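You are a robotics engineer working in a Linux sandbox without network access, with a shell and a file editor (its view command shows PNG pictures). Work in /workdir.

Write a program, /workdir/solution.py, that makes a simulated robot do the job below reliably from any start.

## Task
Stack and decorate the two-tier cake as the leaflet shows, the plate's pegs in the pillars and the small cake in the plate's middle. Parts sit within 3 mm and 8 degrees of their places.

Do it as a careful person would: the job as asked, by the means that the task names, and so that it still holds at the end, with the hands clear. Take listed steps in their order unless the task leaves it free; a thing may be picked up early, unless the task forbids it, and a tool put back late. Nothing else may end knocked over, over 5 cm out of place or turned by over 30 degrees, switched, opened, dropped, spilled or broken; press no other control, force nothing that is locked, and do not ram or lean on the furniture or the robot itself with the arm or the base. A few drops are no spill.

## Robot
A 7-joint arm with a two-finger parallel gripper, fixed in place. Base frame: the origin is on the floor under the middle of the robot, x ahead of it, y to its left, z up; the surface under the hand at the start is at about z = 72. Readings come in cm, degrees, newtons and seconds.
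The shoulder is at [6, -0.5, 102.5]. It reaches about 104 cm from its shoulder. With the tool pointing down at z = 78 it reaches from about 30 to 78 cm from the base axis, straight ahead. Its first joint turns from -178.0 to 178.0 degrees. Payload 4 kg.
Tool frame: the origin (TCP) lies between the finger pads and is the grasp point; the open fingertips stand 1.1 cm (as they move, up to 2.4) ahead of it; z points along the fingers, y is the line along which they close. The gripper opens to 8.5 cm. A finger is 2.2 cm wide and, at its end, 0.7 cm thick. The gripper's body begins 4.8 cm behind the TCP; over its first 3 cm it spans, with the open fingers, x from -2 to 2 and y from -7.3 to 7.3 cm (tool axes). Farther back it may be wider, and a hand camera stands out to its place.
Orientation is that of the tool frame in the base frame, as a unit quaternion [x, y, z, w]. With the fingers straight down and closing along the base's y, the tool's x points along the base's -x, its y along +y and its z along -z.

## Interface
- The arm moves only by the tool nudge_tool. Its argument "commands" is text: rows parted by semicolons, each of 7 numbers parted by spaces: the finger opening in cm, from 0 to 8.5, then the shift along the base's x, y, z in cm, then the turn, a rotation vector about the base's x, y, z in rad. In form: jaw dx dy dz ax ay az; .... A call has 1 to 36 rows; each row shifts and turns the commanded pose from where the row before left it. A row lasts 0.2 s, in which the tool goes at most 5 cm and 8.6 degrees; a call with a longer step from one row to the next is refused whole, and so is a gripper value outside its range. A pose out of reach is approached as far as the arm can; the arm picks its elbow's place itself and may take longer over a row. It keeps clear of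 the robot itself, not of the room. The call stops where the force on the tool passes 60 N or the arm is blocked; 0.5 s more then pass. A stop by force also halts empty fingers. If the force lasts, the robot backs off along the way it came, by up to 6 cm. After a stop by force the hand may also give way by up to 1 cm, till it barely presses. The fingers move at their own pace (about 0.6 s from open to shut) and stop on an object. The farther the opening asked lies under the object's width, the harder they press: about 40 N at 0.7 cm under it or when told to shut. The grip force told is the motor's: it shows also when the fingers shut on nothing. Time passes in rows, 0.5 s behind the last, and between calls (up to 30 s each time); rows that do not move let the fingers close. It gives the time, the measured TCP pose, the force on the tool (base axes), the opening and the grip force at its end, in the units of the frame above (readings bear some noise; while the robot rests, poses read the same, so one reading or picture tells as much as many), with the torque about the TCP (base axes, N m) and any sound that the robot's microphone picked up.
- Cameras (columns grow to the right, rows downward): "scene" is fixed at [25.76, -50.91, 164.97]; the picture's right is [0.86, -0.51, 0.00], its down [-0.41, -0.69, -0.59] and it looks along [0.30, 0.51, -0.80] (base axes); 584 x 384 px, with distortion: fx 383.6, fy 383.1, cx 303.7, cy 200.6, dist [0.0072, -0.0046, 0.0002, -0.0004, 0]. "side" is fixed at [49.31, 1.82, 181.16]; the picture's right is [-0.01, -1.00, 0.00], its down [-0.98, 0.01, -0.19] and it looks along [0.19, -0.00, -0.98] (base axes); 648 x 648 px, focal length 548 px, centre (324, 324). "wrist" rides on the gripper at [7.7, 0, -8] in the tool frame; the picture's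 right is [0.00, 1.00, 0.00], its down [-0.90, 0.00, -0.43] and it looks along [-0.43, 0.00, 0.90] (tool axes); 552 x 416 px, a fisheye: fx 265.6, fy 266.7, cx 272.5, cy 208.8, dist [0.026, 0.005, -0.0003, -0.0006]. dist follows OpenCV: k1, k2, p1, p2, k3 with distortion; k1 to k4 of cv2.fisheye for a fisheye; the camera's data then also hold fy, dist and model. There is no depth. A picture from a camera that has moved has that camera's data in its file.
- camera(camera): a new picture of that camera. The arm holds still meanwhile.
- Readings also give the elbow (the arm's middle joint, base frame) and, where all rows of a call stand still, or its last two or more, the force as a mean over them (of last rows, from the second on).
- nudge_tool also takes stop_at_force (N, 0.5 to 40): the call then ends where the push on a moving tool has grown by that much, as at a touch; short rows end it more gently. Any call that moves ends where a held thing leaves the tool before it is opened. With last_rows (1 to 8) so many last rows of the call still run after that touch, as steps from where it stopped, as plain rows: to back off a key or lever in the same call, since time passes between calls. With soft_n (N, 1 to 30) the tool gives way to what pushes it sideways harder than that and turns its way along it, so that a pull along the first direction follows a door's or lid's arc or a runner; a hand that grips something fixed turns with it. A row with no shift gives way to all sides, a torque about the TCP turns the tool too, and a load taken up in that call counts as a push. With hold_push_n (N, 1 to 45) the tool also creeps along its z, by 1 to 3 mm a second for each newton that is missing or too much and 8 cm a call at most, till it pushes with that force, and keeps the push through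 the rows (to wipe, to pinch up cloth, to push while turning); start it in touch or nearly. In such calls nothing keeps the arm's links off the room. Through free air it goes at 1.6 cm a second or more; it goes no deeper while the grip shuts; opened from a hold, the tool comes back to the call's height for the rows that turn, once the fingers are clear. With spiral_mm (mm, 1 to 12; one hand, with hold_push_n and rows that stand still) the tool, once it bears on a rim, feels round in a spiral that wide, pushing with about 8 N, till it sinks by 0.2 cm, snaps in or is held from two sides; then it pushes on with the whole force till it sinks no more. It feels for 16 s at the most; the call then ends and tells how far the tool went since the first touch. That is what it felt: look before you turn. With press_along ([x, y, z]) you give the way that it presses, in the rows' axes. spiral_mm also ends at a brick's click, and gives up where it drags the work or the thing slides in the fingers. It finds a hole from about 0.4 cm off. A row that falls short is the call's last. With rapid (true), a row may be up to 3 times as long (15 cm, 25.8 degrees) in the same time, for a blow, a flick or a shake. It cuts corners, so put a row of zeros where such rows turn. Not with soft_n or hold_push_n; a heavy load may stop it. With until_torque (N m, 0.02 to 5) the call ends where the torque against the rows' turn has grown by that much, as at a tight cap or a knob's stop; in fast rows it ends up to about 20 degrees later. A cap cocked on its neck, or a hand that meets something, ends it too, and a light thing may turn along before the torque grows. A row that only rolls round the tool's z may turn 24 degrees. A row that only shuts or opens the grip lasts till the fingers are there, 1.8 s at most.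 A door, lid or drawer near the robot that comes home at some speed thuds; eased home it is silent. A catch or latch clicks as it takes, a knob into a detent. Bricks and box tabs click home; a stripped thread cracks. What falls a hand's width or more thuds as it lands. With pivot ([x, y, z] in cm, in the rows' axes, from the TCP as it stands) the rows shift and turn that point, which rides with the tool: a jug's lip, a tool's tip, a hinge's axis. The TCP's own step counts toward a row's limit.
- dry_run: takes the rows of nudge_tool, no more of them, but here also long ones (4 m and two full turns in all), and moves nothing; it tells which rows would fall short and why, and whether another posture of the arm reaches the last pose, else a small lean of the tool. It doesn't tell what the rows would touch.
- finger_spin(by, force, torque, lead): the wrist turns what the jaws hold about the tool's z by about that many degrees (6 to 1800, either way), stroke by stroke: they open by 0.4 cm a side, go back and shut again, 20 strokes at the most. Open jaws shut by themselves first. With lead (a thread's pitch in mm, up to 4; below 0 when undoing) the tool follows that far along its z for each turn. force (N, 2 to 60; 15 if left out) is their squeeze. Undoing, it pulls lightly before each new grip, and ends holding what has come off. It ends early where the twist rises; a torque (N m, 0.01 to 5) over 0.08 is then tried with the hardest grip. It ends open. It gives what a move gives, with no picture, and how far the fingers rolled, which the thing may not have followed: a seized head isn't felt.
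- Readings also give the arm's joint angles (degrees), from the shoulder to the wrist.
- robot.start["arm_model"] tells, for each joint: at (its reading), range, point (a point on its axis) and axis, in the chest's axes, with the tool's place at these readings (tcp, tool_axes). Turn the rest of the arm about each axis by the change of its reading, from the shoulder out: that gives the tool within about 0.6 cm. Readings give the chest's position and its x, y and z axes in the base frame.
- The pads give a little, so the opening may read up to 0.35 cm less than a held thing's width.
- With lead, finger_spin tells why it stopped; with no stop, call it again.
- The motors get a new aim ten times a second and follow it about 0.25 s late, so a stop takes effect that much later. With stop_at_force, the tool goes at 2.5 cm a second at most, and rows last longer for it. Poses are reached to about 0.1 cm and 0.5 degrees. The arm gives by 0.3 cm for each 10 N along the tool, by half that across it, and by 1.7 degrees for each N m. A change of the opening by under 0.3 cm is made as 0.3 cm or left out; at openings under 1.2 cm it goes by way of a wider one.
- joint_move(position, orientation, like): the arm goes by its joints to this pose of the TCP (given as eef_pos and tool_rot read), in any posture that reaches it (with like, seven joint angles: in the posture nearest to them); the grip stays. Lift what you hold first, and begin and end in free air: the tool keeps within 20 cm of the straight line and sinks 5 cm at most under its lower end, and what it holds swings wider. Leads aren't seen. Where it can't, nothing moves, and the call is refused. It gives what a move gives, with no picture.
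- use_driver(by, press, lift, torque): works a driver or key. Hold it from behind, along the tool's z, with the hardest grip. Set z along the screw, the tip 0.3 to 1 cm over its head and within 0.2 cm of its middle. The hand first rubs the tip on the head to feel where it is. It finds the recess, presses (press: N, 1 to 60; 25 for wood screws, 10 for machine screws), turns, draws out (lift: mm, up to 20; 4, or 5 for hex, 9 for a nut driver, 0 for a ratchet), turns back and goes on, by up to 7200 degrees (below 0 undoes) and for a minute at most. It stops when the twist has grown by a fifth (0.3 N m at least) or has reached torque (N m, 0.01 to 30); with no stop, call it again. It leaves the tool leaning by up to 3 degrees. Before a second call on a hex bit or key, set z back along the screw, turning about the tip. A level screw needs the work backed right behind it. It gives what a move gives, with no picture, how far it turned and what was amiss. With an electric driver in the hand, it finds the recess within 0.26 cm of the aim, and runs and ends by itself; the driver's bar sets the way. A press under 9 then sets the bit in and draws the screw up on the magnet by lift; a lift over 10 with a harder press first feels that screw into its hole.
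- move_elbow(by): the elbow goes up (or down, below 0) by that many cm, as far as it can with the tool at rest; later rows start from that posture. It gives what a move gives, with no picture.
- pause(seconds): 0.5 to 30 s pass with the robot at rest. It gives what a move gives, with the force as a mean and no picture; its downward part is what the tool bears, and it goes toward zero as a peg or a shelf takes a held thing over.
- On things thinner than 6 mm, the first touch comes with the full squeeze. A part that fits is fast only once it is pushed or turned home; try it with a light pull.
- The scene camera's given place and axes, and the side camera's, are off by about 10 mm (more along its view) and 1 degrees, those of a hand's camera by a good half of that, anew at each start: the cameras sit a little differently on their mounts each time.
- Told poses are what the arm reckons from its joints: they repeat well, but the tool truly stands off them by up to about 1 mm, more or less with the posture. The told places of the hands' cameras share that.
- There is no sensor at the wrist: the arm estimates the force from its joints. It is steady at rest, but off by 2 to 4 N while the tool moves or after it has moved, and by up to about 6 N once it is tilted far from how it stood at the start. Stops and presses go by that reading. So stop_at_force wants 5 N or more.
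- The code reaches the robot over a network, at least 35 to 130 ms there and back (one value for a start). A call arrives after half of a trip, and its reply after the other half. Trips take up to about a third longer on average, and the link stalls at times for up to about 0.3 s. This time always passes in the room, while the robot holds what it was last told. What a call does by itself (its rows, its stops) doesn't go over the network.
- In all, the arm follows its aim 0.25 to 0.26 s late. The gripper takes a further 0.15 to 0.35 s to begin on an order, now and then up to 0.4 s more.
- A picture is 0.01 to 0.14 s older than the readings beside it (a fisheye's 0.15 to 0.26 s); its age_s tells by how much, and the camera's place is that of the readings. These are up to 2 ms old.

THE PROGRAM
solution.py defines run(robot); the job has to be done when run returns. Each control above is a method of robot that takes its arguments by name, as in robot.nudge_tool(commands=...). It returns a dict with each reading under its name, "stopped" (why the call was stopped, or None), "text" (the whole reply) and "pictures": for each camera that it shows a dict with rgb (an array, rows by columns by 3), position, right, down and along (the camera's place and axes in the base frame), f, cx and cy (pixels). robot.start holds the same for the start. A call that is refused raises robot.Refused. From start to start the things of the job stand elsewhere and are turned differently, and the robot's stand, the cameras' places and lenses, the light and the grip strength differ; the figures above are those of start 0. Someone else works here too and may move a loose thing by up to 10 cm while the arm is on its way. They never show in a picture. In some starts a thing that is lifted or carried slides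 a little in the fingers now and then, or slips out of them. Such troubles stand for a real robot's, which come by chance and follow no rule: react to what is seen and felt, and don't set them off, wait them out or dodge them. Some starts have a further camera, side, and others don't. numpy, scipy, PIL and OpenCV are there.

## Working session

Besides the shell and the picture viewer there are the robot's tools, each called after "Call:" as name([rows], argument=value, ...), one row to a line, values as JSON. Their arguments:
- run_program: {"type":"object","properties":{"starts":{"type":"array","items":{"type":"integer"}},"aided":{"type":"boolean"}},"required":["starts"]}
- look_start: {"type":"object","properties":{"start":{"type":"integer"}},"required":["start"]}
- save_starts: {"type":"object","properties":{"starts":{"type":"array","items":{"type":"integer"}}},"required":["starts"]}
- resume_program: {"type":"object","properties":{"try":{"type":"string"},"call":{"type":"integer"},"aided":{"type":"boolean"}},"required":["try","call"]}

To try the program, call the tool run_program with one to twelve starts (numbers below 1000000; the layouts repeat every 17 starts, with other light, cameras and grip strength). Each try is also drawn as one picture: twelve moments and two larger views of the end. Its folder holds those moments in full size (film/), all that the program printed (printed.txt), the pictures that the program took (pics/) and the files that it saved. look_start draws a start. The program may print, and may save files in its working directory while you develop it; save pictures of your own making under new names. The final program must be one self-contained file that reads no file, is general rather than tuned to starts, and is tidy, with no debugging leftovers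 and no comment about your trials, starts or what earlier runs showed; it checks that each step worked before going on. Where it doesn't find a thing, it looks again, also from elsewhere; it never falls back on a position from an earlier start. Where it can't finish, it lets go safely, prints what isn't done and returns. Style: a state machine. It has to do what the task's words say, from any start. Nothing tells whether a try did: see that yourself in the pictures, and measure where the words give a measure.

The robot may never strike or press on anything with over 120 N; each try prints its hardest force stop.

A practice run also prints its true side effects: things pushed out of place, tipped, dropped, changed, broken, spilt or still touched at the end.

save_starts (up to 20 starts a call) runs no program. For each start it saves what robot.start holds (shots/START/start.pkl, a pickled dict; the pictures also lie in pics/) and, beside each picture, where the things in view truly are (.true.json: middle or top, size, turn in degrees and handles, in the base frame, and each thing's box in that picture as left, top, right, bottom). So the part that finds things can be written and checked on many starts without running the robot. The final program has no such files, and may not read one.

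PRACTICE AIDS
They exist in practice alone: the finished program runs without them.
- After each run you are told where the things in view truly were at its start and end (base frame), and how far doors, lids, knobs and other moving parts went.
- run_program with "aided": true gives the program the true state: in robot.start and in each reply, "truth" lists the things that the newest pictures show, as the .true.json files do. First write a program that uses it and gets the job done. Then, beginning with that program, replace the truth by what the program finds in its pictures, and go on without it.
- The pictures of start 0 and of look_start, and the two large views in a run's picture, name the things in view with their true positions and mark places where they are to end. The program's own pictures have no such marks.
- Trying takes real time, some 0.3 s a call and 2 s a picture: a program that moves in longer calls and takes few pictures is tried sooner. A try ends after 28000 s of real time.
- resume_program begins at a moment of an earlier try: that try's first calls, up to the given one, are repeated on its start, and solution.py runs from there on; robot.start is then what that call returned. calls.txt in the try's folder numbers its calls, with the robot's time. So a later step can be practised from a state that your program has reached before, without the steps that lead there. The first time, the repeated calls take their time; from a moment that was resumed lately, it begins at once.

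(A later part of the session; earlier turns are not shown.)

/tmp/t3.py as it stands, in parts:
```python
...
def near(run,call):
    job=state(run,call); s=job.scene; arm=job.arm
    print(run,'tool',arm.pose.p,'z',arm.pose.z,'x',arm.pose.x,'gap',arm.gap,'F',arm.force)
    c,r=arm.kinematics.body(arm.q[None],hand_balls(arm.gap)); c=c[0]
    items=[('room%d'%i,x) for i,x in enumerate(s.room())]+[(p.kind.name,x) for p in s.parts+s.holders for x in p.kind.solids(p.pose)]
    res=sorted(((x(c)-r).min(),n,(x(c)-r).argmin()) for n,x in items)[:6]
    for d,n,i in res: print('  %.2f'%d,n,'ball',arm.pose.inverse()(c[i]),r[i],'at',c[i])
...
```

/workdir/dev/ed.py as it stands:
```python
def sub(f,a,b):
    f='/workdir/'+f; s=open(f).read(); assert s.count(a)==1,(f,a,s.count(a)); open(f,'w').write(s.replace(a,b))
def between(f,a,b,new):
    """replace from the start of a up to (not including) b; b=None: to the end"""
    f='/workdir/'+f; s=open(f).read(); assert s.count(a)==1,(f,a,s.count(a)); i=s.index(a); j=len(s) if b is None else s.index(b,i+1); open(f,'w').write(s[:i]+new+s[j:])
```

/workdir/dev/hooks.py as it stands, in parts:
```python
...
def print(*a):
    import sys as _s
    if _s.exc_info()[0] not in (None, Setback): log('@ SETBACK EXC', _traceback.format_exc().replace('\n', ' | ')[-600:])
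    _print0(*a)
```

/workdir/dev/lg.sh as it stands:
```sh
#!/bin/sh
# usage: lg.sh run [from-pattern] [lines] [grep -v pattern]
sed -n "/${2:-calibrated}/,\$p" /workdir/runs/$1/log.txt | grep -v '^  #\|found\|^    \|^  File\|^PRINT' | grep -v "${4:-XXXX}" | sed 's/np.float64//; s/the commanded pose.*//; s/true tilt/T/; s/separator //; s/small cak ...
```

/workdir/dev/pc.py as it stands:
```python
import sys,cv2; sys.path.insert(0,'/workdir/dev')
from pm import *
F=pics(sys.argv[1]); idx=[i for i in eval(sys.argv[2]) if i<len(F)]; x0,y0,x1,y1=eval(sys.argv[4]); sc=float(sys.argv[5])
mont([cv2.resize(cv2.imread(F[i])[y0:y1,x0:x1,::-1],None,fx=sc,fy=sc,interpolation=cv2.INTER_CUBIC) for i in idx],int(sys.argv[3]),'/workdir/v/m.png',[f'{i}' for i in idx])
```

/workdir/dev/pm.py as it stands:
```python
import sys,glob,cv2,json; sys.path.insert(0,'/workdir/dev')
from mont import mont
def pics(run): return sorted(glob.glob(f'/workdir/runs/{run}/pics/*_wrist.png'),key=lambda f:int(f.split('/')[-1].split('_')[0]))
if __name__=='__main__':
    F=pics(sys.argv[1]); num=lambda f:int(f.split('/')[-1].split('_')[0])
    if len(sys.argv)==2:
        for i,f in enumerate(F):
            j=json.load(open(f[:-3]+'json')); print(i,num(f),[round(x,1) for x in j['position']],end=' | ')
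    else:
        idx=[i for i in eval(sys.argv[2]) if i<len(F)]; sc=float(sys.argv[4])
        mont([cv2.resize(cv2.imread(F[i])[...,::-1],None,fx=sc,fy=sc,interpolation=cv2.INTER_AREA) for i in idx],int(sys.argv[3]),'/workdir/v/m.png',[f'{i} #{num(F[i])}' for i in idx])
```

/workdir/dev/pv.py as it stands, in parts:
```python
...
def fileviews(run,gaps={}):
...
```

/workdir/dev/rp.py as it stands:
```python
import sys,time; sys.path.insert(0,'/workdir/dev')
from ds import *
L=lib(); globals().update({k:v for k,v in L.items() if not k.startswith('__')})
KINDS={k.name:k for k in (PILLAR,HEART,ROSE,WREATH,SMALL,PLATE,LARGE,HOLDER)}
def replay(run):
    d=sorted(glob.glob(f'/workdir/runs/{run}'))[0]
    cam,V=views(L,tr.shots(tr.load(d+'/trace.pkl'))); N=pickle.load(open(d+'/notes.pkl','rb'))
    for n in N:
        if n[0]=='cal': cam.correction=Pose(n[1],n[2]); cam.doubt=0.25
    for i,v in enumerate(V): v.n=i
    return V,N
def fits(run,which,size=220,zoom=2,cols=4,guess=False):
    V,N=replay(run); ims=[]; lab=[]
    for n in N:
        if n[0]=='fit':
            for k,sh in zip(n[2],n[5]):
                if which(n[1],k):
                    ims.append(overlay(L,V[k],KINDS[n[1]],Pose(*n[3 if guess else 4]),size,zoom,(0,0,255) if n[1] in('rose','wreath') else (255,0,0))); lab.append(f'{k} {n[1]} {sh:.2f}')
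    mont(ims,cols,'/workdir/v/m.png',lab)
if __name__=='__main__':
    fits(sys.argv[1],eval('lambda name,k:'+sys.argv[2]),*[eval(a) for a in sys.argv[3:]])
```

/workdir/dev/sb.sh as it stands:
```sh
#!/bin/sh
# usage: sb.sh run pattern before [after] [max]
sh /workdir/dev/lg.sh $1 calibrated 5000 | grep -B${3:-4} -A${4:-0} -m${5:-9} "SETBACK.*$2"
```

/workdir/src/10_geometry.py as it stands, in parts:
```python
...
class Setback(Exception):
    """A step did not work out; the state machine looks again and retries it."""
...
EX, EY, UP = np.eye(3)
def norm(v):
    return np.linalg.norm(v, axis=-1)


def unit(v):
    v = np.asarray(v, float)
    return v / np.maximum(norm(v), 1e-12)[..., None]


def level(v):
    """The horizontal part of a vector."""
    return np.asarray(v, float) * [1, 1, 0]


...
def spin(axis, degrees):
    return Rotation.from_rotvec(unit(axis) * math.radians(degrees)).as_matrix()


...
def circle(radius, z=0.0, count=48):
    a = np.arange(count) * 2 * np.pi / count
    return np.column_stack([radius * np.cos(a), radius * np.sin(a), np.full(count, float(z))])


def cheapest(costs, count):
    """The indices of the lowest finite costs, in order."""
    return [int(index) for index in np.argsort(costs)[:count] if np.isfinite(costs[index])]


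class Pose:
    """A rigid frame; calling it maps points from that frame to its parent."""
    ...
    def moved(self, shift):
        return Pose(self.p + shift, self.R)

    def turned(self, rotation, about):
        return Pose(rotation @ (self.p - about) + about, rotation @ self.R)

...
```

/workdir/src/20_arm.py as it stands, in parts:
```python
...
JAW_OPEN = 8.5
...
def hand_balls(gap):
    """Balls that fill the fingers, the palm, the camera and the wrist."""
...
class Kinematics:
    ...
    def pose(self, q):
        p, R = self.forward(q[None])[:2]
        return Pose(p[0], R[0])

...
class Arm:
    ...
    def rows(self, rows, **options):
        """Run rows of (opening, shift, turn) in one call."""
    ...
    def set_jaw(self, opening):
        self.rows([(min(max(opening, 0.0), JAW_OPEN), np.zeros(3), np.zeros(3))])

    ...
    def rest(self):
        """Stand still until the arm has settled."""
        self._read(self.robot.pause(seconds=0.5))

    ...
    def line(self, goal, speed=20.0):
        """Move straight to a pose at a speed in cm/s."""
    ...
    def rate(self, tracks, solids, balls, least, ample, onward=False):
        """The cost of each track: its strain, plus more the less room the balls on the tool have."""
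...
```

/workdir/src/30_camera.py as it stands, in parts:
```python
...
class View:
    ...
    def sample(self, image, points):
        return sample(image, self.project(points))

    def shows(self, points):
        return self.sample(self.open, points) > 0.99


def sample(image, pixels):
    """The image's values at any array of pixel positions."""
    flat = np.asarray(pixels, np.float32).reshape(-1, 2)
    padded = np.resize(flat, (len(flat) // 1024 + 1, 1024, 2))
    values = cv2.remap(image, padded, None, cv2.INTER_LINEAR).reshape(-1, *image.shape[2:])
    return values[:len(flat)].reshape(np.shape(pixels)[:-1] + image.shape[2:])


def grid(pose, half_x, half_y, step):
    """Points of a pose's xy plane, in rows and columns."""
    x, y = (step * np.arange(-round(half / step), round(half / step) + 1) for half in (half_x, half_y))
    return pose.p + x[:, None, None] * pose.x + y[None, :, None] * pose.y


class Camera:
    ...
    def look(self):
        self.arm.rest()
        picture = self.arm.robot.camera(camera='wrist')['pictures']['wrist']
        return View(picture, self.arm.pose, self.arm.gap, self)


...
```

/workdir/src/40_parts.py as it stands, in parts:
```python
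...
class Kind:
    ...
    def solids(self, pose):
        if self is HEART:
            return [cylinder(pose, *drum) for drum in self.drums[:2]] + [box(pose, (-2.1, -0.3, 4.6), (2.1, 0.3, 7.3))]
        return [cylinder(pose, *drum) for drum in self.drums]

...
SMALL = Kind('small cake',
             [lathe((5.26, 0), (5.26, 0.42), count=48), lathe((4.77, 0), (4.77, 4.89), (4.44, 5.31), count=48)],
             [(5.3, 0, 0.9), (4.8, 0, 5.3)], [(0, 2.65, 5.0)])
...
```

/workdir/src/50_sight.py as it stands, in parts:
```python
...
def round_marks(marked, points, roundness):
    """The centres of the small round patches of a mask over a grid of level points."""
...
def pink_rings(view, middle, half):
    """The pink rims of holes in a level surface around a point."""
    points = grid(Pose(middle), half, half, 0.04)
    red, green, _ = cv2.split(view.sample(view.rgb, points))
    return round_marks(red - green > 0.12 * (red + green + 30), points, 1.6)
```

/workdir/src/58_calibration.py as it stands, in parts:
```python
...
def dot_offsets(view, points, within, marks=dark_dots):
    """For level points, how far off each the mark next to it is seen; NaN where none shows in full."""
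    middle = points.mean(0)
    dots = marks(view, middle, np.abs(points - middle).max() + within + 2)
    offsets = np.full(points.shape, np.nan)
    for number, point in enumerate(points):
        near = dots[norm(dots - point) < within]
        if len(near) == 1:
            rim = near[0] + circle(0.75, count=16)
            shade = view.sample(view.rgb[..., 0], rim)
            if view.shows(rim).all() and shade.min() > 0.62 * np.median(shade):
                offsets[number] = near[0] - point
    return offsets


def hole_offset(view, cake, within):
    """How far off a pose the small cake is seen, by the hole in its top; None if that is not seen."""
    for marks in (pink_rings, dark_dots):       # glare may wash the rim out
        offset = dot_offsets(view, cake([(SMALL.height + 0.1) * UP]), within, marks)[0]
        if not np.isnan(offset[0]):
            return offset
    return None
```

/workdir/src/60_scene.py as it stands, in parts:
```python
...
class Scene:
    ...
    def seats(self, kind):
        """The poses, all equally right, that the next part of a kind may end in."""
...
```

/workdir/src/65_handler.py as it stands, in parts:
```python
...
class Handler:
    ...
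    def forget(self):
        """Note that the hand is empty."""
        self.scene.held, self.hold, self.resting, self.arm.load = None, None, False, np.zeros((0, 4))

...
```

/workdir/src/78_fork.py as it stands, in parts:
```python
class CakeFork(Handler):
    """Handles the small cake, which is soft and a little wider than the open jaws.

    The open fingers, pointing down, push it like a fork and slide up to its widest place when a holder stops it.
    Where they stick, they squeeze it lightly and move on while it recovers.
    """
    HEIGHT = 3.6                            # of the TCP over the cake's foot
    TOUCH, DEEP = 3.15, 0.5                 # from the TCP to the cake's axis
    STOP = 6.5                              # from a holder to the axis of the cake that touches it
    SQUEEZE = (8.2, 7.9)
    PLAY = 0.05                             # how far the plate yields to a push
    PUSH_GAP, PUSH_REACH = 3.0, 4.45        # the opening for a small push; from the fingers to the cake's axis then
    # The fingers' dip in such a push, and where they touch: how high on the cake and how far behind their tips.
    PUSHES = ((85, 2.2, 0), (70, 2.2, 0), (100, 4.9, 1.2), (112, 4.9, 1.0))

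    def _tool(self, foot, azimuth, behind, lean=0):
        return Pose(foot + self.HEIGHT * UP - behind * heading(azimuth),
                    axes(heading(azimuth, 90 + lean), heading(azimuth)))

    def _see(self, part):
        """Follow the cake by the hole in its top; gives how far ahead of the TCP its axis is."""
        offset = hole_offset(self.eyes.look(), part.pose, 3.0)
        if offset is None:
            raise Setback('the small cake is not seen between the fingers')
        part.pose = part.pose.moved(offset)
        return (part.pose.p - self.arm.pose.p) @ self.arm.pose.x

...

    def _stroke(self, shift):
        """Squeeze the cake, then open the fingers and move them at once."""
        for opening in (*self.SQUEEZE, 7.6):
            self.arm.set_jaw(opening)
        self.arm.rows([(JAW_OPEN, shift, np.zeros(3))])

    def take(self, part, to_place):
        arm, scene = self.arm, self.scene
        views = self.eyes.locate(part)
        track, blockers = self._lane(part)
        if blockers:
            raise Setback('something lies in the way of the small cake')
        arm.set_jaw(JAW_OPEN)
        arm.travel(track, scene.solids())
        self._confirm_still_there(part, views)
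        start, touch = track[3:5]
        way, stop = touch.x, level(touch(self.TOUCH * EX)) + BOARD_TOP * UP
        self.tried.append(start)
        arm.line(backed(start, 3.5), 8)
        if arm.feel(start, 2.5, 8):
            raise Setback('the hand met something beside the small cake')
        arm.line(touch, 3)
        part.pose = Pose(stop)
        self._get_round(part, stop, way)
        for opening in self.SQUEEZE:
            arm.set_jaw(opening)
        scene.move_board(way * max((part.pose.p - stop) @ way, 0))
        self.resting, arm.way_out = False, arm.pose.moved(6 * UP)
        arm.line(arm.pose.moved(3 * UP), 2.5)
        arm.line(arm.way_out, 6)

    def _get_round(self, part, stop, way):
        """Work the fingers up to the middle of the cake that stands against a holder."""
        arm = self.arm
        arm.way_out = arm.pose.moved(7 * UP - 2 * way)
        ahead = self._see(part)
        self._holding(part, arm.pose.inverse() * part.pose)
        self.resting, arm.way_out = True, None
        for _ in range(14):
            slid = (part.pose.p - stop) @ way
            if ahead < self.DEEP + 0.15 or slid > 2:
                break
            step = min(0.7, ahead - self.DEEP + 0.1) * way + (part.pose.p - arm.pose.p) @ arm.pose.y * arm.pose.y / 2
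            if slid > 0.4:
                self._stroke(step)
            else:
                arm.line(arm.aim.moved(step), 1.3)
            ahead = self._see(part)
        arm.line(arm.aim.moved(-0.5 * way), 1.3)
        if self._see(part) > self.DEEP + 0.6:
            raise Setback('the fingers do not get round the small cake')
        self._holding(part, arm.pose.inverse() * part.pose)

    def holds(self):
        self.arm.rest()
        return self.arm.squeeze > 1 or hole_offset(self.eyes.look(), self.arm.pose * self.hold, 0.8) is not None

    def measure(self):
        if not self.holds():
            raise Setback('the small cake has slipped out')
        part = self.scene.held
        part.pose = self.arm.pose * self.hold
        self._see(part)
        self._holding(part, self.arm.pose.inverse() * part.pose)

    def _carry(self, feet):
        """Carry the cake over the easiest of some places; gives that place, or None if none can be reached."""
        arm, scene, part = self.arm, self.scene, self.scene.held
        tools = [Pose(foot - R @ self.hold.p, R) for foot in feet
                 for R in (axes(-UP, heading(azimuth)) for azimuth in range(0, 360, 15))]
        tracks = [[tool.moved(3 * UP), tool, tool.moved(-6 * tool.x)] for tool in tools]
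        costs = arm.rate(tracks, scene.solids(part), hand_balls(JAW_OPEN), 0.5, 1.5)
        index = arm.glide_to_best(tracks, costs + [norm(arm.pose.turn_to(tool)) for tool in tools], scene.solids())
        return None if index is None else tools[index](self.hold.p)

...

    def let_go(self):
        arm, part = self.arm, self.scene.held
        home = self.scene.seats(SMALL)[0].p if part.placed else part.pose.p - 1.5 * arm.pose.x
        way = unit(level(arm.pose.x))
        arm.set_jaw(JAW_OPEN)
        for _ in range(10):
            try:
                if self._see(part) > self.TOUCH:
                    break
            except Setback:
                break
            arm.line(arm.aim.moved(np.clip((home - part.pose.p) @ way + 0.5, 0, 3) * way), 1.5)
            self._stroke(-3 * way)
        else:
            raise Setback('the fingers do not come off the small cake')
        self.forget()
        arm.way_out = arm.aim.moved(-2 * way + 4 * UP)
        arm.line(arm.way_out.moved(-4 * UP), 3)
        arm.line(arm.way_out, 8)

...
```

```bash
cd /workdir && cat dev/pv.py dev/ed.py dev/lib0.py 2>/dev/null | head -80; cat dev/t_h2.py; cat dev/mk_h2.py
```

```text
import sys,json; sys.path.insert(0,'/workdir/dev')
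from rp import *
from pm import pics
def fileviews(run,gaps={}):
    S=tr.shots(tr.load('/workdir/runs/044_start60/trace.pkl')[:20]); v0=views(L,S)[1][0]; mount=v0.tool.inverse()*v0.told
    cam=Camera(None); V=[]
    for i,f in enumerate(pics(run)):
        p=json.load(open(f[:-3]+'json')); p['rgb']=cv2.imread(f)[...,::-1].copy()
        told=Pose(p['position'],np.column_stack([p[k] for k in('right','down','along')]))
        v=View(p,told*mount.inverse(),gaps.get(i,8.5),cam); v.n=i; v.raw=p['rgb']; V.append(v)
    board=fit_board(find_board(V[1]),[V[1]]); guess=board.moved(LARGE_HEIGHT*UP)
    tops=[hole_sightings(v,guess.moved(a*guess.x+l*guess.y))[0] for v in V[4:6] for a,l in itertools.product((0,-4.5,4.5,-9,9),repeat=2)]
    top=next(t for t in tops if t); top=calibrate(cam,V[8:14]+nearest_views(V[1:8],top.p,7),top)
    return V,fit_board(board,V[2:8]),top
def sub(f,a,b):
    f='/workdir/'+f; s=open(f).read(); assert s.count(a)==1,(f,a,s.count(a)); open(f,'w').write(s.replace(a,b))
def between(f,a,b,new):
    """replace from the start of a up to (not including) b; b=None: to the end"""
    f='/workdir/'+f; s=open(f).read(); assert s.count(a)==1,(f,a,s.count(a)); i=s.index(a); j=len(s) if b is None else s.index(b,i+1); open(f,'w').write(s[:i]+new+s[j:])
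import numpy as np, pickle, math
from scipy.spatial.transform import Rotation as Rot
_log=open('log.txt','w')
def log(*a): print(*a,file=_log,flush=True)
np.set_printoptions(precision=2, suppress=True, linewidth=200)
def unit(v):
    v=np.asarray(v,float); return v/np.linalg.norm(v)
def frame(z,x):
    z=unit(z); x=np.asarray(x,float); x=unit(x-z*(x@z)); return np.column_stack([x,np.cross(z,x),z])
DOWN=frame([0,0,-1],[-1,0,0])
class Arm:
    def __init__(s,robot):
        s.r=robot; s.take(robot.start); s.jaw=8.5; s.shots=[]
    def take(s,rep):
        s.rep=rep; s.p=np.array(rep['eef_pos'],float); s.R=Rot.from_quat(rep['tool_rot']).as_matrix()
        return rep
    def rows(s,p0,R0,p1,R1,jaw,step=4.5,turn=8):
        d=np.asarray(p1)-p0; w=Rot.from_matrix(R1@R0.T).as_rotvec()
        n=max(1,int(np.ceil(max(np.linalg.norm(d)/step,np.degrees(np.linalg.norm(w))/turn))))
        return [[jaw,*(d/n),*(w/n)]]*n
    def send(s,rows,**kw):
        for i in range(0,len(rows),36):
            rep=s.take(s.r.nudge_tool(commands='; '.join(' '.join('%.4f'%v for v in r) for r in rows[i:i+36]),**kw))
            if rep['stopped']: print('STOP',rep['stopped']); break
        return rep
    def go(s,p=None,R=None,jaw=None,step=4.5,turn=8,**kw):
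        if jaw is not None: s.jaw=jaw
        p=s.p if p is None else np.asarray(p,float); R=s.R if R is None else R
        rep=s.send(s.rows(s.p,s.R,p,R,s.jaw,step,turn),**kw)
        log('go',p,'err',s.p-p,'%.2f'%np.degrees(Rot.from_matrix(R@s.R.T).magnitude()),'F',rep['contact_force'],'gap',rep['finger_gap'],rep['gripper_force'],'q',rep['joint angles'],'t',rep['t'])
        return rep
    def shot(s,name,cam='wrist'):
        rep=s.r.camera(camera=cam)
        s.shots.append(dict(name=name,pic=rep['pictures'][cam],p=s.p,R=s.R,truth=rep.get('truth'),gap=s.rep["finger_gap"],q=s.rep["joint angles"]))
        pickle.dump(s.shots,open('shots.pkl','wb'))
        return rep
def truth(rep,name):
    t=rep['truth']
    if isinstance(t,dict): t=t.get('things',t)
    return [x for x in t if x['name']==name]

def rodrigues(axis,ang):
    x,y,z=axis; K=np.array([[0,-z,y],[z,0,-x],[-y,x,0]])
    return np.eye(3)+math.sin(ang)*K+(1-math.cos(ang))*K@K
class Kin:
    def __init__(s,start):
        m=start['arm_model']; c=np.array(start['chest position'],float)
        s.q0=np.radians(m['at']); s.pt=np.array(m['point'],float)+c; s.ax=np.array([unit(v) for v in m['axis']])
        s.tcp=np.array(m['tcp'],float)+c; s.R0=Rot.from_quat(start['tool_rot']).as_matrix(); s.lim=np.radians(m['range'])
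    def fk(s,q):
        R=np.eye(3); t=np.zeros(3); P=[];A=[]
        for i in range(7):
            P.append(R@s.pt[i]+t); A.append(R@s.ax[i])
            Ri=rodrigues(s.ax[i],q[i]-s.q0[i]); t=R@(s.pt[i]-Ri@s.pt[i])+t; R=R@Ri
        return R@s.tcp+t,R@s.R0,np.array(P),np.array(A)
    def ik(s,p,R,q):
        q=np.array(q,float)
        for it in range(60):
            pp,RR,P,A=s.fk(q)
            e=np.r_[p-pp,30*Rot.from_matrix(R@RR.T).as_rotvec()]
            if np.linalg.norm(e)<0.02: return q
import sys; sys.path.insert(0,'/workdir/dev')
from rp import *
def seqs():
    for s in pickle.load(open('/workdir/dev/hearts2.pkl','rb')):
        cam=Camera(None); cam.correction=Pose(*s['corr']); cam.doubt=0.25; V=[]
        for d in s['views']:
            v=View.__new__(View); v.__dict__.update(d); v.told=Pose(*d['told']); v.tool=Pose(*d['tool']); v.camera=cam; v._open=None; v._shadings={}; V.append(v)
        yield s['run'],Pose(*s['hold']),V,s['end']
if __name__=='__main__':
    for run,hold,V,end in seqs():
        out=[]; h=hold
        for v in V[1:]:
            best=None
            for a in (0,3,-3,6,-6):
                g=v.tool*h*Pose().turned(spin(EY,a),6.25*UP)
                p,sh=fit(HEART,g,[v],np.array([.15,.1,.15,3,3,1]),g.R,(5,3,2.5))
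                if best is None or sh[0]>best[1]+0.02: best=p,sh[0]
            h=v.tool.inverse()*best[0]; d=(hold.inverse()*h).p
            out.append('%.2f (%d,%d,%d)'%(best[1],*np.round(100*d)))
        print(run[-2:],'roll %.0f'%np.degrees(np.arcsin(hold.z[1])),'tilt %.0f'%np.degrees(np.arcsin(hold.z[2])),'pinch',hold(6.29*UP)[[0,2]].round(1),' '.join(out),end[10:22])
import sys,re; sys.path.insert(0,'/workdir/dev')
from rp import *
D=[]
for d in sorted(glob.glob('/workdir/runs/04[024]_*')):
    run=d.split('/')[-1]; V,N=replay(run); seq=None; pic=None; state=None
    F={n[2][0]:n for n in N if n[0]=='fit' and n[1]=='heart' and len(n[2])==1}
    for l in open(d+'/log.txt'):
        m=re.match(r'@ == (\w+) (\w+)',l)
        if m: state=m[1],m[2]
        m=re.search(r'camera (\d+)',l)
        if m: pic=int(m[1])
        if l.startswith('@   hold heart') and state[0]=='measure':
            v=V[pic]; h=v.tool.inverse()*Pose(*F[pic][4]); seq=dict(run=run,hold=(h.p,h.R),views=[pic],end=''); D.append(seq)
        elif m and state==('put','heart') and seq and V[pic].tool(Pose(*seq['hold']).p)[2]>88 and angle_between((V[pic].tool*Pose(*seq['hold'])).z,UP)<2: seq['views'].append(pic)
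        if 'SETBACK' in l and state==('put','heart'): seq['end']=l[10:].strip()
    for s in D:
        if s['run']==run and isinstance(s['views'][0],int):
            c=V[0].camera.correction; s['corr']=(c.p,c.R)
            s['views']=[dict(n=i,rgb=V[i].rgb,told=(V[i].told.p,V[i].told.R),tool=(V[i].tool.p,V[i].tool.R),gap=V[i].gap,focal=V[i].focal,centre=V[i].centre,distortion=V[i].distortion) for i in s['views']]
pickle.dump(D,open('/workdir/dev/hearts2.pkl','wb')); print(len(D))
```

```bash
cd /workdir && cat > /tmp/e.py <<'E'
import sys; sys.path.insert(0,'/workdir/dev')
from ed import *
sub('src/50_sight.py','''    return round_marks(red - green > 0.12 * (red + green + 30), points, 1.6)''','''    blush = (red - green) / (red + green + 30)
    ground = cv2.morphologyEx(cv2.blur(blush, (5, 5)), cv2.MORPH_OPEN, np.ones((45, 45), np.uint8))
    return round_marks(blush > np.maximum(ground + 0.08, 0.1), points, 1.6)''')
sub('src/58_calibration.py','''        if len(near) == 1:
            rim = near[0] + circle(0.75, count=16)
            shade = view.sample(view.rgb[..., 0], rim)
            if view.shows(rim).all() and shade.min() > 0.62 * np.median(shade):
                offsets[number] = near[0] - point
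''','''        if len(near) and norm(near - near[0]).max() < 0.2:
            rim = near[0] + circle(0.75, count=16)
            shade = view.sample(view.rgb[..., 0], rim)
            if view.shows(rim).all() and (marks is pink_rings or shade.min() > 0.62 * np.median(shade)):
                offsets[number] = near.mean(0) - point
''')
E
python3 /tmp/e.py; cat dev/rp.py | head -30; cat > dev/t_pink.py <<'E'
import sys; sys.path.insert(0,'/workdir/dev')
from pv import *
def old(view, middle, half):
    points = grid(Pose(middle), half, half, 0.04)
    red, green, _ = cv2.split(view.sample(view.rgb, points))
    return round_marks(red - green > 0.12 * (red + green + 30), points, 1.6)
for s in range(100,110):
    V,board,top=fileviews(f'045_start{s}'); out=[]
    for v in V:
        t=v.tool; p=None
        if t.z[2]<-0.999 and (abs(t.p[2]-76.6)<0.4 or abs(t.p[2]-90.7)<0.4 or abs(t.p[2]-93.8)<0.4 or abs(t.p[2]-82.6)<0.4): p=t.p+1.8*UP+1.5*t.x
        elif v.n>85 and norm(level(v.pose.p-top.p))<3 and 103<v.pose.p[2]<113: p=level(top.p)+92.55*UP
        if p is None: continue
        a=dot_offsets(v,p[None],3.0,pink_rings)[0]; o=old(v,p,5); o=o[norm(o-p)<3]; d=dot_offsets(v,p[None],3.0)[0]
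        A=not np.isnan(a[0]); O=len(o)==1
        out.append('.' if A and O and norm(a+p-o[0])<0.04 else '%d:%.2f'%(v.n,norm(a+p-o[0])) if A and O else f'{v.n}:new{int(A)}old{len(o)}dark{int(not np.isnan(d[0]))}')
    print(s,' '.join(out))
E
python3 dev/t_pink.py
```

```text
import sys,time; sys.path.insert(0,'/workdir/dev')
from ds import *
L=lib(); globals().update({k:v for k,v in L.items() if not k.startswith('__')})
KINDS={k.name:k for k in (PILLAR,HEART,ROSE,WREATH,SMALL,PLATE,LARGE,HOLDER)}
def replay(run):
    d=sorted(glob.glob(f'/workdir/runs/{run}'))[0]
    cam,V=views(L,tr.shots(tr.load(d+'/trace.pkl'))); N=pickle.load(open(d+'/notes.pkl','rb'))
    for n in N:
        if n[0]=='cal': cam.correction=Pose(n[1],n[2]); cam.doubt=0.25
    for i,v in enumerate(V): v.n=i
    return V,N
def fits(run,which,size=220,zoom=2,cols=4,guess=False):
    V,N=replay(run); ims=[]; lab=[]
    for n in N:
        if n[0]=='fit':
            for k,sh in zip(n[2],n[5]):
                if which(n[1],k):
                    ims.append(overlay(L,V[k],KINDS[n[1]],Pose(*n[3 if guess else 4]),size,zoom,(0,0,255) if n[1] in('rose','wreath') else (255,0,0))); lab.append(f'{k} {n[1]} {sh:.2f}')
    mont(ims,cols,'/workdir/v/m.png',lab)
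if __name__=='__main__':
    fits(sys.argv[1],eval('lambda name,k:'+sys.argv[2]),*[eval(a) for a in sys.argv[3:]])
100 53:new0old0dark0 . . . . . . . . . . . . . . 102:new0old0dark0 108:new0old11dark1 109:new0old0dark0 119:new0old11dark1 120:new0old0dark0 130:new0old11dark0
101 14:new0old0dark0 24:new0old0dark0 32:new0old0dark0 40:new0old0dark0 62:new0old0dark0 64:new0old0dark0 . . . . . . . . . . . . . . . . . . . . 106:new0old0dark0 112:new0old11dark1 113:new0old11dark1 114:new0old0dark0 116:new0old0dark0 124:new0old9dark0
102 14:new0old0dark0 24:new0old0dark0 33:new0old0dark0 51:new0old0dark0 . . . . . . . . . . . . . . . . . 111:new0old11dark1 112:new0old0dark0 114:new0old0dark0
103 14:new0old0dark0 32:new0old0dark0 40:new0old0dark0 48:new0old0dark0 . . . . . . . . . . . . . . . . 94:new0old0dark0 100:new0old11dark1 101:new0old0dark0 103:new0old0dark0 111:new0old11dark1 112:new0old0dark0 114:0.13 122:new0old11dark0
104 14:new0old0dark0 50:new0old0dark0 58:new0old0dark0 . . . . . . 91:new0old0dark0 113:new0old0dark0 133:new0old0dark0 155:new0old0dark0 175:new0old0dark0 197:new0old0dark0 217:new0old0dark0 239:new0old0dark0 259:new0old0dark0
105 14:new0old0dark0 32:new0old0dark0 40:new0old0dark0 48:new0old0dark0 62:new0old0dark0 64:4.38 . . . . . . . . . . . . 87:new0old0dark0 . . 96:new1old0dark1 97:new1old0dark1 100:new0old0dark0 106:new0old11dark1 107:new0old11dark1 108:new0old11dark1 109:new0old0dark0 111:new0old0dark0 119:new0old6dark0
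106 14:new0old0dark0 40:new0old0dark0 . . . . . . . . . . . . . . . . . 91:new0old0dark0 97:new0old11dark1 98:new0old0dark0 100:new0old0dark0 108:new0old11dark1 109:new0old0dark0 111:new0old0dark0 119:new0old10dark0
107 . 24:new0old0dark0 40:new0old0dark0 . . . . . . . . . . . . 87:new0old0dark0 . . . 105:new0old11dark1 106:new0old0dark0 111:new0old11dark1 118:new0old6dark0
108 14:new1old0dark0 24:new0old0dark0 32:new0old0dark0 40:new0old0dark0 56:new0old0dark0 72:new0old0dark0 74:new0old1dark0 . . . . . . . . . . . . . . 108:new0old0dark1 112:new0old11dark1 114:new0old11dark1 115:new0old0dark0 117:new0old0dark0 123:new0old11dark1 126:new0old11dark1 129:new0old11dark1 137:new0old0dark0 139:new0old0dark0 141:new0old11dark1 146:new0old11dark1 149:new0old11dark1 152:new0old11dark1 162:new0old0dark0 166:new0old11dark1 168:new0old11dark1 173:new0old11dark1 175:new0old11dark1
109 14:new0old0dark0 40:new0old0dark0 48:new0old0dark0 58:new0old0dark0 . . . . . . . . . . . . . . . . . 118:new0old0dark0 124:new0old11dark1 125:new0old0dark0 135:new0old11dark0
```

```bash
cd /workdir && cat > dev/t_pink2.py <<'E'
import sys; sys.path.insert(0,'/workdir/dev')
from pv import *
def old(view, middle, half):
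    points = grid(Pose(middle), half, half, 0.04)
    red, green, _ = cv2.split(view.sample(view.rgb, points))
    return round_marks(red - green > 0.12 * (red + green + 30), points, 1.6)
for s in (100,101,105,107,108):
    V,board,top=fileviews(f'045_start{s}'); out=[]
    for v in V:
        if v.n>85 and norm(level(v.pose.p-top.p))<3 and 103<v.pose.p[2]<113: p=level(top.p)+92.55*UP
        else: continue
        o=old(v,p,5); o=o[norm(o-p)<3]
        if len(o)<6: continue
        o=o[norm(o-p)<1]; a=dot_offsets(v,p[None],1.0,pink_rings)[0]; d=dot_offsets(v,p[None],1.0)[0]
        out.append(f'{v.n}:{a[:2].round(2)}{(o-p)[:,:2].round(2).tolist()}{d[:2].round(2)}')
    print(s,' '.join(out[:4]))
E
python3 dev/t_pink2.py
```

```text
100 108:[0.27 0.31][[0.27, 0.32]][0.27 0.31] 119:[0.25 0.33][[0.25, 0.33]][0.25 0.32] 130:[0.8  0.35][[0.75, 0.35], [-0.62, 0.5]][nan nan]
101 112:[0.18 0.1 ][[0.18, 0.11]][0.18 0.1 ] 113:[0.09 0.1 ][[0.09, 0.1]][0.08 0.09] 124:[nan nan][[0.24, -0.45]][nan nan]
105 106:[0.18 0.36][[0.17, 0.36]][0.17 0.34] 107:[0.3  0.24][[0.29, 0.25]][0.3  0.24] 108:[0.21 0.41][[0.21, 0.4]][0.21 0.4 ] 119:[nan nan][][nan nan]
107 105:[ 0.05 -0.07][[0.05, -0.07]][ 0.07 -0.07] 111:[ 0.1  -0.05][[0.1, -0.06]][ 0.1  -0.05] 118:[ 0.03 -0.1 ][][nan nan]
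108 112:[0.18 0.08][[0.19, 0.08]][0.19 0.07] 114:[0.16 0.09][[0.16, 0.08]][0.15 0.08] 123:[0.18 0.08][[0.18, 0.08]][0.17 0.07] 126:[0.16 0.1 ][[0.16, 0.1]][0.16 0.1 ]
```

```bash
cd /workdir && cat > /tmp/e.py <<'E'
import sys; sys.path.insert(0,'/workdir/dev')
from ed import *
F='src/78_fork.py'
sub(F,'''    Where they stick, they squeeze it lightly and move on while it recovers.
''','''    Where they stick, the hand rocks, so that they slip on without squeezing it.
''')
sub(F,'''    SQUEEZE = (8.2, 7.9)
''','''    ROCK = 8                                # degrees by which the hand rocks in a row
''')
between(F,'    def _stroke(self','    def take(self','''    def _squeeze(self):
        """Press the cake lightly; gives whether it is felt."""
        felt = False
        for opening in (8.2, 7.9):
            self.arm.set_jaw(opening)
            felt |= self.arm.squeeze > 1 or bool(self.arm.stopped)
        return felt

    def _rocked(self, tool, rows):
        return tool.turned(spin(tool.y, rows * self.ROCK), tool.p)

    def _rock(self, shift):
        """Move the open hand while it rocks, as far as there is room, about the line between the pads."""
        arm, start = self.arm, self.arm.aim
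        tracks = [[start, self._rocked(start, rows), self._rocked(start, rows).moved(shift)] for rows in range(-4, 5)]
        costs = arm.rate(tracks, self.scene.solids(), hand_balls(JAW_OPEN), 0.1, 1.2, True)
        swings = [(back, forth) for back in range(5) for forth in range(5) if back + forth > 2]
        effort = [costs[4 - back:5 + forth].max() + abs(back - 3) + abs(forth - 3) for back, forth in swings]
        for back, forth in (swings[index] for index in cheapest(effort, 1)):
            cycle = [1] * forth + [-1] * (forth + back) + [1] * back
            senses = cycle * (36 // len(cycle))
            arm.rows([(JAW_OPEN, shift / len(senses), sense * math.radians(self.ROCK) * start.y) for sense in senses])
            break
        else:       # the pads also slip while the cake recovers from a squeeze
            self._squeeze()
            arm.rows([(JAW_OPEN, shift, np.zeros(3))])
        arm.line(start.moved(shift), 5)

''')
sub(F,'''        for opening in self.SQUEEZE:
            arm.set_jaw(opening)
        scene.move_board''','''        self._squeeze()
        scene.move_board''')
sub(F,'self._stroke(step)','self._rock(step)')
sub(F,'''        self.arm.rest()
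        return self.arm.squeeze > 1 or hole_offset(self.eyes.look(), self.arm.pose * self.hold, 0.8) is not None
''','''        felt = super().holds() or self.arm.squeeze > 1
        return felt or hole_offset(self.eyes.look(), self.arm.pose * self.hold, 0.8) is not None or self.arm.squeeze > 1
''')
sub(F,'''        tracks = [[tool.moved(3 * UP), tool, tool.moved(-6 * tool.x)] for tool in tools]
''','''        tracks = [[tool.moved(3 * UP), self._rocked(tool, 2), self._rocked(tool, -2), tool.moved(-6 * tool.x)]
                  for tool in tools]
''')
between(F,'    def let_go(self','        self.forget()\n        arm.way_out = arm.aim.moved(-2','''    def _is_between_fingers(self, part):
        try:
            return self._see(part) < self.TOUCH
        except Setback:
            felt = self._squeeze()
            self.arm.set_jaw(JAW_OPEN)
            return felt

    def let_go(self):
        arm, part = self.arm, self.scene.held
        way = unit(level(arm.pose.x))
        home = self.scene.seats(SMALL)[0].p if part.placed else part.pose.p
        arm.set_jaw(JAW_OPEN)
        for _ in range(14):
            if not self._is_between_fingers(part):
                break
            self._rock(np.clip((home - part.pose.p) @ way - 1.2, -1.2, 1.5) * way)
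        else:
            raise Setback('the fingers do not come off the small cake')
''')
E
python3 /tmp/e.py; grep -n "def holds" -A4 src/78_fork.py
```

```text
143:    def holds(self):
144-        felt = super().holds() or self.arm.squeeze > 1
145-        return felt or hole_offset(self.eyes.look(), self.arm.pose * self.hold, 0.8) is not None or self.arm.squeeze > 1
146-
147-    def measure(self):
```

```bash
cd /workdir && cat > /tmp/e.py <<'E'
import sys; sys.path.insert(0,'/workdir/dev')
from ed import *
between('src/78_fork.py','    def holds(self','    def measure(self','''    def holds(self):
        for _ in range(3):      # the grip's reading flickers on the soft cake
            self.arm.rest()
            if self.arm.squeeze > 1:
                return True
        return hole_offset(self.eyes.look(), self.arm.pose * self.hold, 0.8) is not None

''')
E
python3 /tmp/e.py; python3 dev/t_h2.py; sh dev/sb.sh 044_start63 'take heart' 0 75 1 | cut -c1-150
```

```text
12 roll -0 tilt 5 pinch [-0.1  2. ]  
12 roll -0 tilt 6 pinch [-0.1  2. ] 0.83 (-7,-2,3) 0.89 (-5,-6,1) 0.87 (-5,-14,2) 0.84 (-2,-12,-6) 
39 roll -1 tilt -15 pinch [0.8 2. ] 0.94 (-1,-15,-7) 0.88 (-2,-28,-10) 0.92 (-2,-24,-18) 0.87 (-14,-24,-23) 
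41 roll -0 tilt -6 pinch [0.6 1.9] 0.84 (-14,-28,-8) 0.81 (-14,-35,-19) 0.84 (-19,-30,-20) 0.85 (-16,-18,-30) 
t9 roll 0 tilt 5 pinch [0.1 1.7] 0.91 (0,-1,0) 0.92 (-1,0,-6) 0.82 (-2,-6,-5) 0.80 (-1,-7,-13) 
51 roll 0 tilt 6 pinch [-0.  2.] 0.74 (109,-26,13) has slid in 
51 roll 11 tilt 4 pinch [-0.  2.] 0.81 (-3,-9,-2) 0.93 (-3,-5,-8) 0.72 (-6,-15,-6) 0.85 (1,-13,-16) 
52 roll 1 tilt 6 pinch [4.  2.2]  
52 roll -0 tilt 6 pinch [-0.   1.9] 0.86 (10,-2,4) 0.88 (10,-9,2) 0.76 (6,-14,4) 0.80 (8,-7,-4) 
53 roll -0 tilt -5 pinch [0.5 2. ] 0.87 (-29,-29,1) 0.91 (-32,-28,-6) 0.94 (-32,-26,-5) misses its h
53 roll -3 tilt -7 pinch [0.5 2.1] 0.94 (2,-6,0) 0.95 (0,-5,-3) 0.95 (-5,-9,-6) 0.89 (-2,-2,-11) 
54 roll 0 tilt 5 pinch [0.1 1.9]  
54 roll -0 tilt 6 pinch [0. 2.] 0.83 (-3,0,-1) 0.92 (-4,-6,-2) 0.90 (-4,-8,-5) 0.86 (-6,-11,-11) 
55 roll 1 tilt 7 pinch [4.1 2.2]  
55 roll -1 tilt 6 pinch [0.1 1.9] 0.86 (-5,-2,-6) 0.93 (-5,-4,-5) 0.84 (-4,-10,-6) 0.79 (-7,-4,-11) 
56 roll -1 tilt -15 pinch [0.8 2.1] 0.91 (-1,-18,-1) 0.90 (1,-30,-6) 0.95 (0,-35,-12) 0.86 (-6,-21,-19) 
57 roll -0 tilt 7 pinch [-0.1  2.1]  
57 roll -0 tilt 6 pinch [-0.  2.] 0.83 (3,2,4) 0.97 (7,-5,-1) 0.87 (2,-13,-3) 0.87 (7,-10,-9) 
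58 roll -0 tilt 19 pinch [-0.9  2.2]  
58 roll -1 tilt 6 pinch [-0.1  2. ] 0.80 (-1,-6,-4) 0.84 (2,-2,-5) 0.80 (6,-6,-5) misses its h
58 roll -0 tilt 7 pinch [-0.3  2.2] 0.85 (1,2,8) 0.94 (-1,7,7) 0.81 (-4,-6,11) 0.80 (0,-10,11) 
60 roll -0 tilt 5 pinch [0.  1.8] 0.89 (-6,1,12) 0.94 (-5,-6,3) 0.92 (-5,-8,-1) 0.83 (-5,-8,-1) 
61 roll -5 tilt -7 pinch [0.4 2.1] 0.87 (-10,-16,-1) 0.96 (-9,-25,-1) 0.85 (-8,-26,-4) 0.90 (-10,-30,-13) 0.83 (-13,-21,-21) 
62 roll 1 tilt 7 pinch [4.  2.4]  
62 roll -0 tilt 5 pinch [-0.   1.9] 0.94 (-3,-6,-7) 0.94 (-5,-12,-11) 0.90 (-1,-15,-5) 0.82 (-3,-14,-16) 
63 roll 1 tilt 6 pinch [0.1 1.8]  
63 roll -0 tilt 6 pinch [0.  1.9] 0.87 (-68,-10,-4) 0.83 (-71,-12,-3) 0.95 (-73,-15,-7) misses its h
63 roll -7 tilt 4 pinch [-0.1  1.9] 0.87 (-3,-2,5) 0.83 (-3,-1,5) 0.87 (1,-5,9) 0.89 (-5,-8,-3) 
64 roll 0 tilt 17 pinch [-1.  2.] 0.60 (-6,-3,8) 0.79 (-6,-46,5) 0.86 (-6,-64,-1) misses its h
64 roll -0 tilt 13 pinch [-1.   2.1] 0.06 (32,-2,-8) has slid in 
64 roll 0 tilt 4 pinch [4.1 2. ]  cake is not 
64 roll 1 tilt 5 pinch [4.1 2.1]  
64 roll 1 tilt 6 pinch [-0.   1.9] 0.80 (3,-20,2) 0.80 (2,-23,-2) 0.79 (5,-21,-5) 0.79 (-2,-13,-10) 
65 roll -0 tilt -30 pinch [0.5 1.3] 0.77 (7,-1,-6) 0.81 (10,0,-10) 0.87 (7,-3,-12) 0.78 (6,0,-11) 0.87 (1,-3,-18) 
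66 roll -0 tilt -5 pinch [0.5 2. ] 0.77 (-7,-21,-7) 0.92 (-7,-29,-8) 0.94 (-7,-28,-8) 0.90 (-12,-12,-13) 
67 roll 1 tilt 6 pinch [4.  2.2]  
67 roll 0 tilt 5 pinch [0.  1.9] 0.92 (8,-8,9) 0.97 (6,-6,5) 0.95 (3,-10,6) 0.87 (7,-11,2) 
76 roll -0 tilt -5 pinch [0.4 2. ] 0.72 (-109,-33,0) has slid in 
76 roll -11 tilt -6 pinch [0.3 2.3] 0.83 (1,-18,-11) 0.87 (-2,-14,-16) 0.92 (1,-21,-16) 0.89 (-7,-6,-21) 
```

```bash
cd /workdir && python3 dev/pc.py 045_start108 "[118,119,120,121,122,124,125,127,128,130,131,132]" 4 "(176,170,376,350)" 1.5
```

```text
(no output)
```

View /workdir/v/m.png

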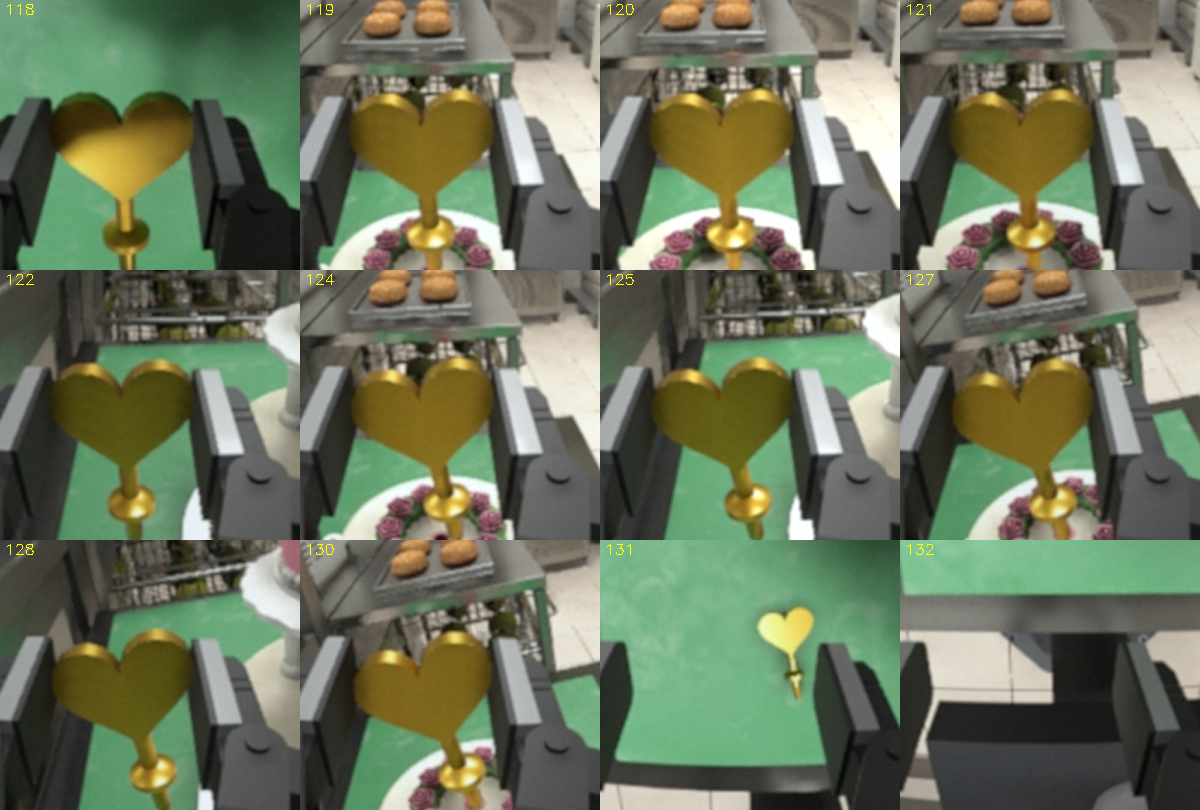

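```bash
cd /workdir && cat runs/0[34]*/printed.txt | sed 's/^ *//' | sort | uniq -c | sort -rn | head -30; grep -l "slipped out" runs/0[34]*/printed.txt | tr '\n' ' '; ls -d runs/0[34]* | wc -l; cat dev/hooks.py | head -60
```

```text
     46 The cake is stacked and decorated.
     31 Setback: the hand met something beside the small cake.
     29 Setback: the pillar has slid in the fingers.
     25 Setback: no heart is seen.
     20 Setback: there is no clear way to a pose.
     18 Setback: no separator plate is seen.
     17 Setback: the small cake cannot be pushed to a holder.
     15 Setback: the holes of the large cake are not where they were.
     14 Setback: the small cake is not seen between the fingers.
     14 Setback: the pillar does not go in.
     14 Setback: the heart misses its hole.
     14 Setback: no small cake is seen.
     11 Setback: the large cake is not where it was.
     11 Setback: the heart has slid in the fingers.
      8 Not done: small cake, wreath, heart.
      7 Setback: the plate and its pegs are not seen between the fingers.
      7 Setback: the large cake is not seen.
      7 Setback: the fingers met something beside the pillar.
      6 Setback: the small cake is not seen on the plate.
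      5 Setback: the wreath has slid in the fingers.
      5 Setback: the rose does not go in.
      5 Setback: the plate has slid in the fingers.
      5 Setback: the arm stopped on its way (the held thing left the tool; the commanded pose is now the measured one).
      4 Setback: the pegs do not go into the pillars.
      4 Setback: the heart is not seen in its place.
      4 Setback: the heart does not go in.
      4 Setback: the fingers missed the heart.
      4 Setback: the fingers met something beside the heart.
      4 Setback: the arm refuses a move.
      4 Not done: separator plate, small cake, wreath, heart.
runs/034_start1/printed.txt runs/034_start6/printed.txt runs/039_start15/printed.txt runs/040_start39/printed.txt runs/044_start64/printed.txt 70


# ---- development hooks
_TN = {'pillar': 'cake pillar', 'heart': 'heart topper', 'rose': 'sugar rose', 'wreath': 'sugar wreath', 'small cake': 'small iced cake', 'separator plate': 'separator plate', 'large cake': 'large iced cake'}
_SPY = [None]
def _err(kind, pose):
    T = [t for t in (_SPY[0].truth or []) if t['name'] == _TN.get(kind.name)]
    m = kind.middle(pose); s = f'at {m} tilt {angle_between(pose.z, UP):.0f}'
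    if T:
        t = min(T, key=lambda t: norm(t['centre'] - m)); s += f" err {m - t['centre']} true tilt {t['tilt']} yaw {t['yaw']}"
    return s
def _hook(cls, name, after=None, before=None):
    if not hasattr(cls, name): return
    f = getattr(cls, name)
    def g(self, *a, **k):
        if before: before(self, *a, **k)
        r = f(self, *a, **k)
        if after: after(self, r, *a, **k)
        return r
    setattr(cls, name, g)
_fit = fit; _QUIET = [0]; _FITS = []
def fit(kind, guess, views, *a, **k):
    pose, shares = _fit(kind, guess, views, *a, **k)
    if not _QUIET[0] and kind is not HOLDER:
        kind is DISC or log(f'@   fit {kind.name} pics {[getattr(v, "n", None) for v in views]} shares {shares} moved {kind.middle(pose) - kind.middle(guess)} turn {np.degrees(norm(guess.turn_to(pose))):.1f}', _err(kind, pose))
        _SPY[0].notes.append(('fit', kind.name, [v.n for v in views], (guess.p, guess.R), (pose.p, pose.R), shares))
    return pose, shares
_laid_flat = laid_flat
def laid_flat(kind, pose, views):
    _QUIET[0] += 1; p = _laid_flat(kind, pose, views); _QUIET[0] -= 1; p is pose and log('@     NOT flat', _err(kind, p)); return p
_dot_offsets = dot_offsets
def dot_offsets(view, points, within, *a):
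    o = _dot_offsets(view, points, within, *a); a or log(f'@   dots pic {view.n} z {points[0][2]:.1f}', str(o[:, :2].round(2).tolist()).replace('[nan, nan]', '-')); return o
_calibrate = calibrate
def calibrate(camera, views, top):
    t = _calibrate(camera, views, top); c = camera.correction
    _SPY[0].notes.append(('cal', c.p, c.R)); log('@ calibrated', c.p, np.degrees(Pose().turn_to(c)), _err(LARGE, t.moved(-LARGE_HEIGHT * UP)), 'yaw %.1f z %.2f' % (azimuth_of(t.x), t.p[2])); return t
_hook(Camera, 'look', after=lambda s, v: setattr(v, 'n', _SPY[0].npic - 1))
_hook(Search, 'find', before=lambda s, k: _QUIET.__setitem__(0, 1), after=lambda s, r, k: (_QUIET.__setitem__(0, 0), log('@   found', k.name, r and _err(k, r))))
for _n in ('survey', 'search', 'take', 'measure', 'put', 'park', 'release', 'check', 'centre', 'recover', 'finish'):
    _hook(Job, _n, before=lambda s, _n=_n: log('@ ==', _n, s.part and s.part.kind.name, s.part and s.part.middle, f'call {len(_SPY[0].trace)} pic {_SPY[0].npic}'))
_hook(Pincher, 'plan', after=lambda s, r, p, seats: log('@   plan', p.kind.name, p.middle, bool(seats), r and (r.grip.height, r.grip.slant, r.opening, round(r.cost, 2))))
_CR = []
_hook(Arm, 'creep', before=lambda s, goals, point, *a: _CR.__setitem__(slice(None), [list(goals), point, []]), after=lambda s, r, *a: log('@   creep left %.2f' % r, ' '.join(_CR[2]), s.force, s.stopped and s.stopped[:30]))
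_hook(Arm, 'glide_to_best', after=lambda s, r, t, c, *a: log('@   glide', r, r is not None and round(c[r], 2), s.pose.p, 'z', s.pose.z, 'x', s.pose.x, 'q', np.degrees(s.q).round()))
_hook(CakeFork, '_see', after=lambda s, r, p, *a: log('@   see ahead %.2f gap %.2f/%.1f' % (r, s.arm.gap, s.arm.squeeze), s.arm.force, _err(SMALL, p.pose)))
_hook(Handler, '_holding', after=lambda s, r, p, h: log('@   hold', p.kind.name, h(p.kind.height / 2 * UP), 'z', h.z, 'x', h.x, _err(p.kind, s.arm.pose * h), 'my yaw %.1f' % azimuth_of((s.arm.pose * h).x)))
_drift = drift
def drift(*a):
    r = _drift(*a); log('@   drift %.1f' % r); return r
def _at_stop(s, r, view, px):
    if px == 7: log('@   in hand', _err(s.scene.held.kind, s.arm.pose * s.hold), 'seat', s.scene.seats(s.scene.held.kind)[0].p)
_hook(Pincher, '_has_shifted', after=_at_stop)
_hook(Pincher, '_fit_hold', before=lambda s, v: _QUIET.__setitem__(0, 1), after=lambda s, r, v: (_QUIET.__setitem__(0, 0), r and fit(s.scene.held.kind, v.tool * r, [v], np.full(6, 1e-4), reaches=(2.5,))))
_hook(Arm, 'pinch', after=lambda s, r, *a: (r or s.robot.camera(camera='wrist'), log('@   pinch', r, s.gap, s.squeeze, s.pose.p, s.force, r or _SPY[0].npic - 1)))
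_hook(Arm, 'feel', after=lambda s, r, goal, *a, **k: _CR and _CR[0] and _CR[2].append('(%d,%d,%d)' % tuple(np.round(100 * (s.pose(_CR[1]) - _CR[0].pop(0)(_CR[1]))))))
_setback = Setback.__init__
Setback.__init__ = lambda s, *a: (_setback(s, *a), log('@ SETBACK', *a))[0]

def _snap(job):
```

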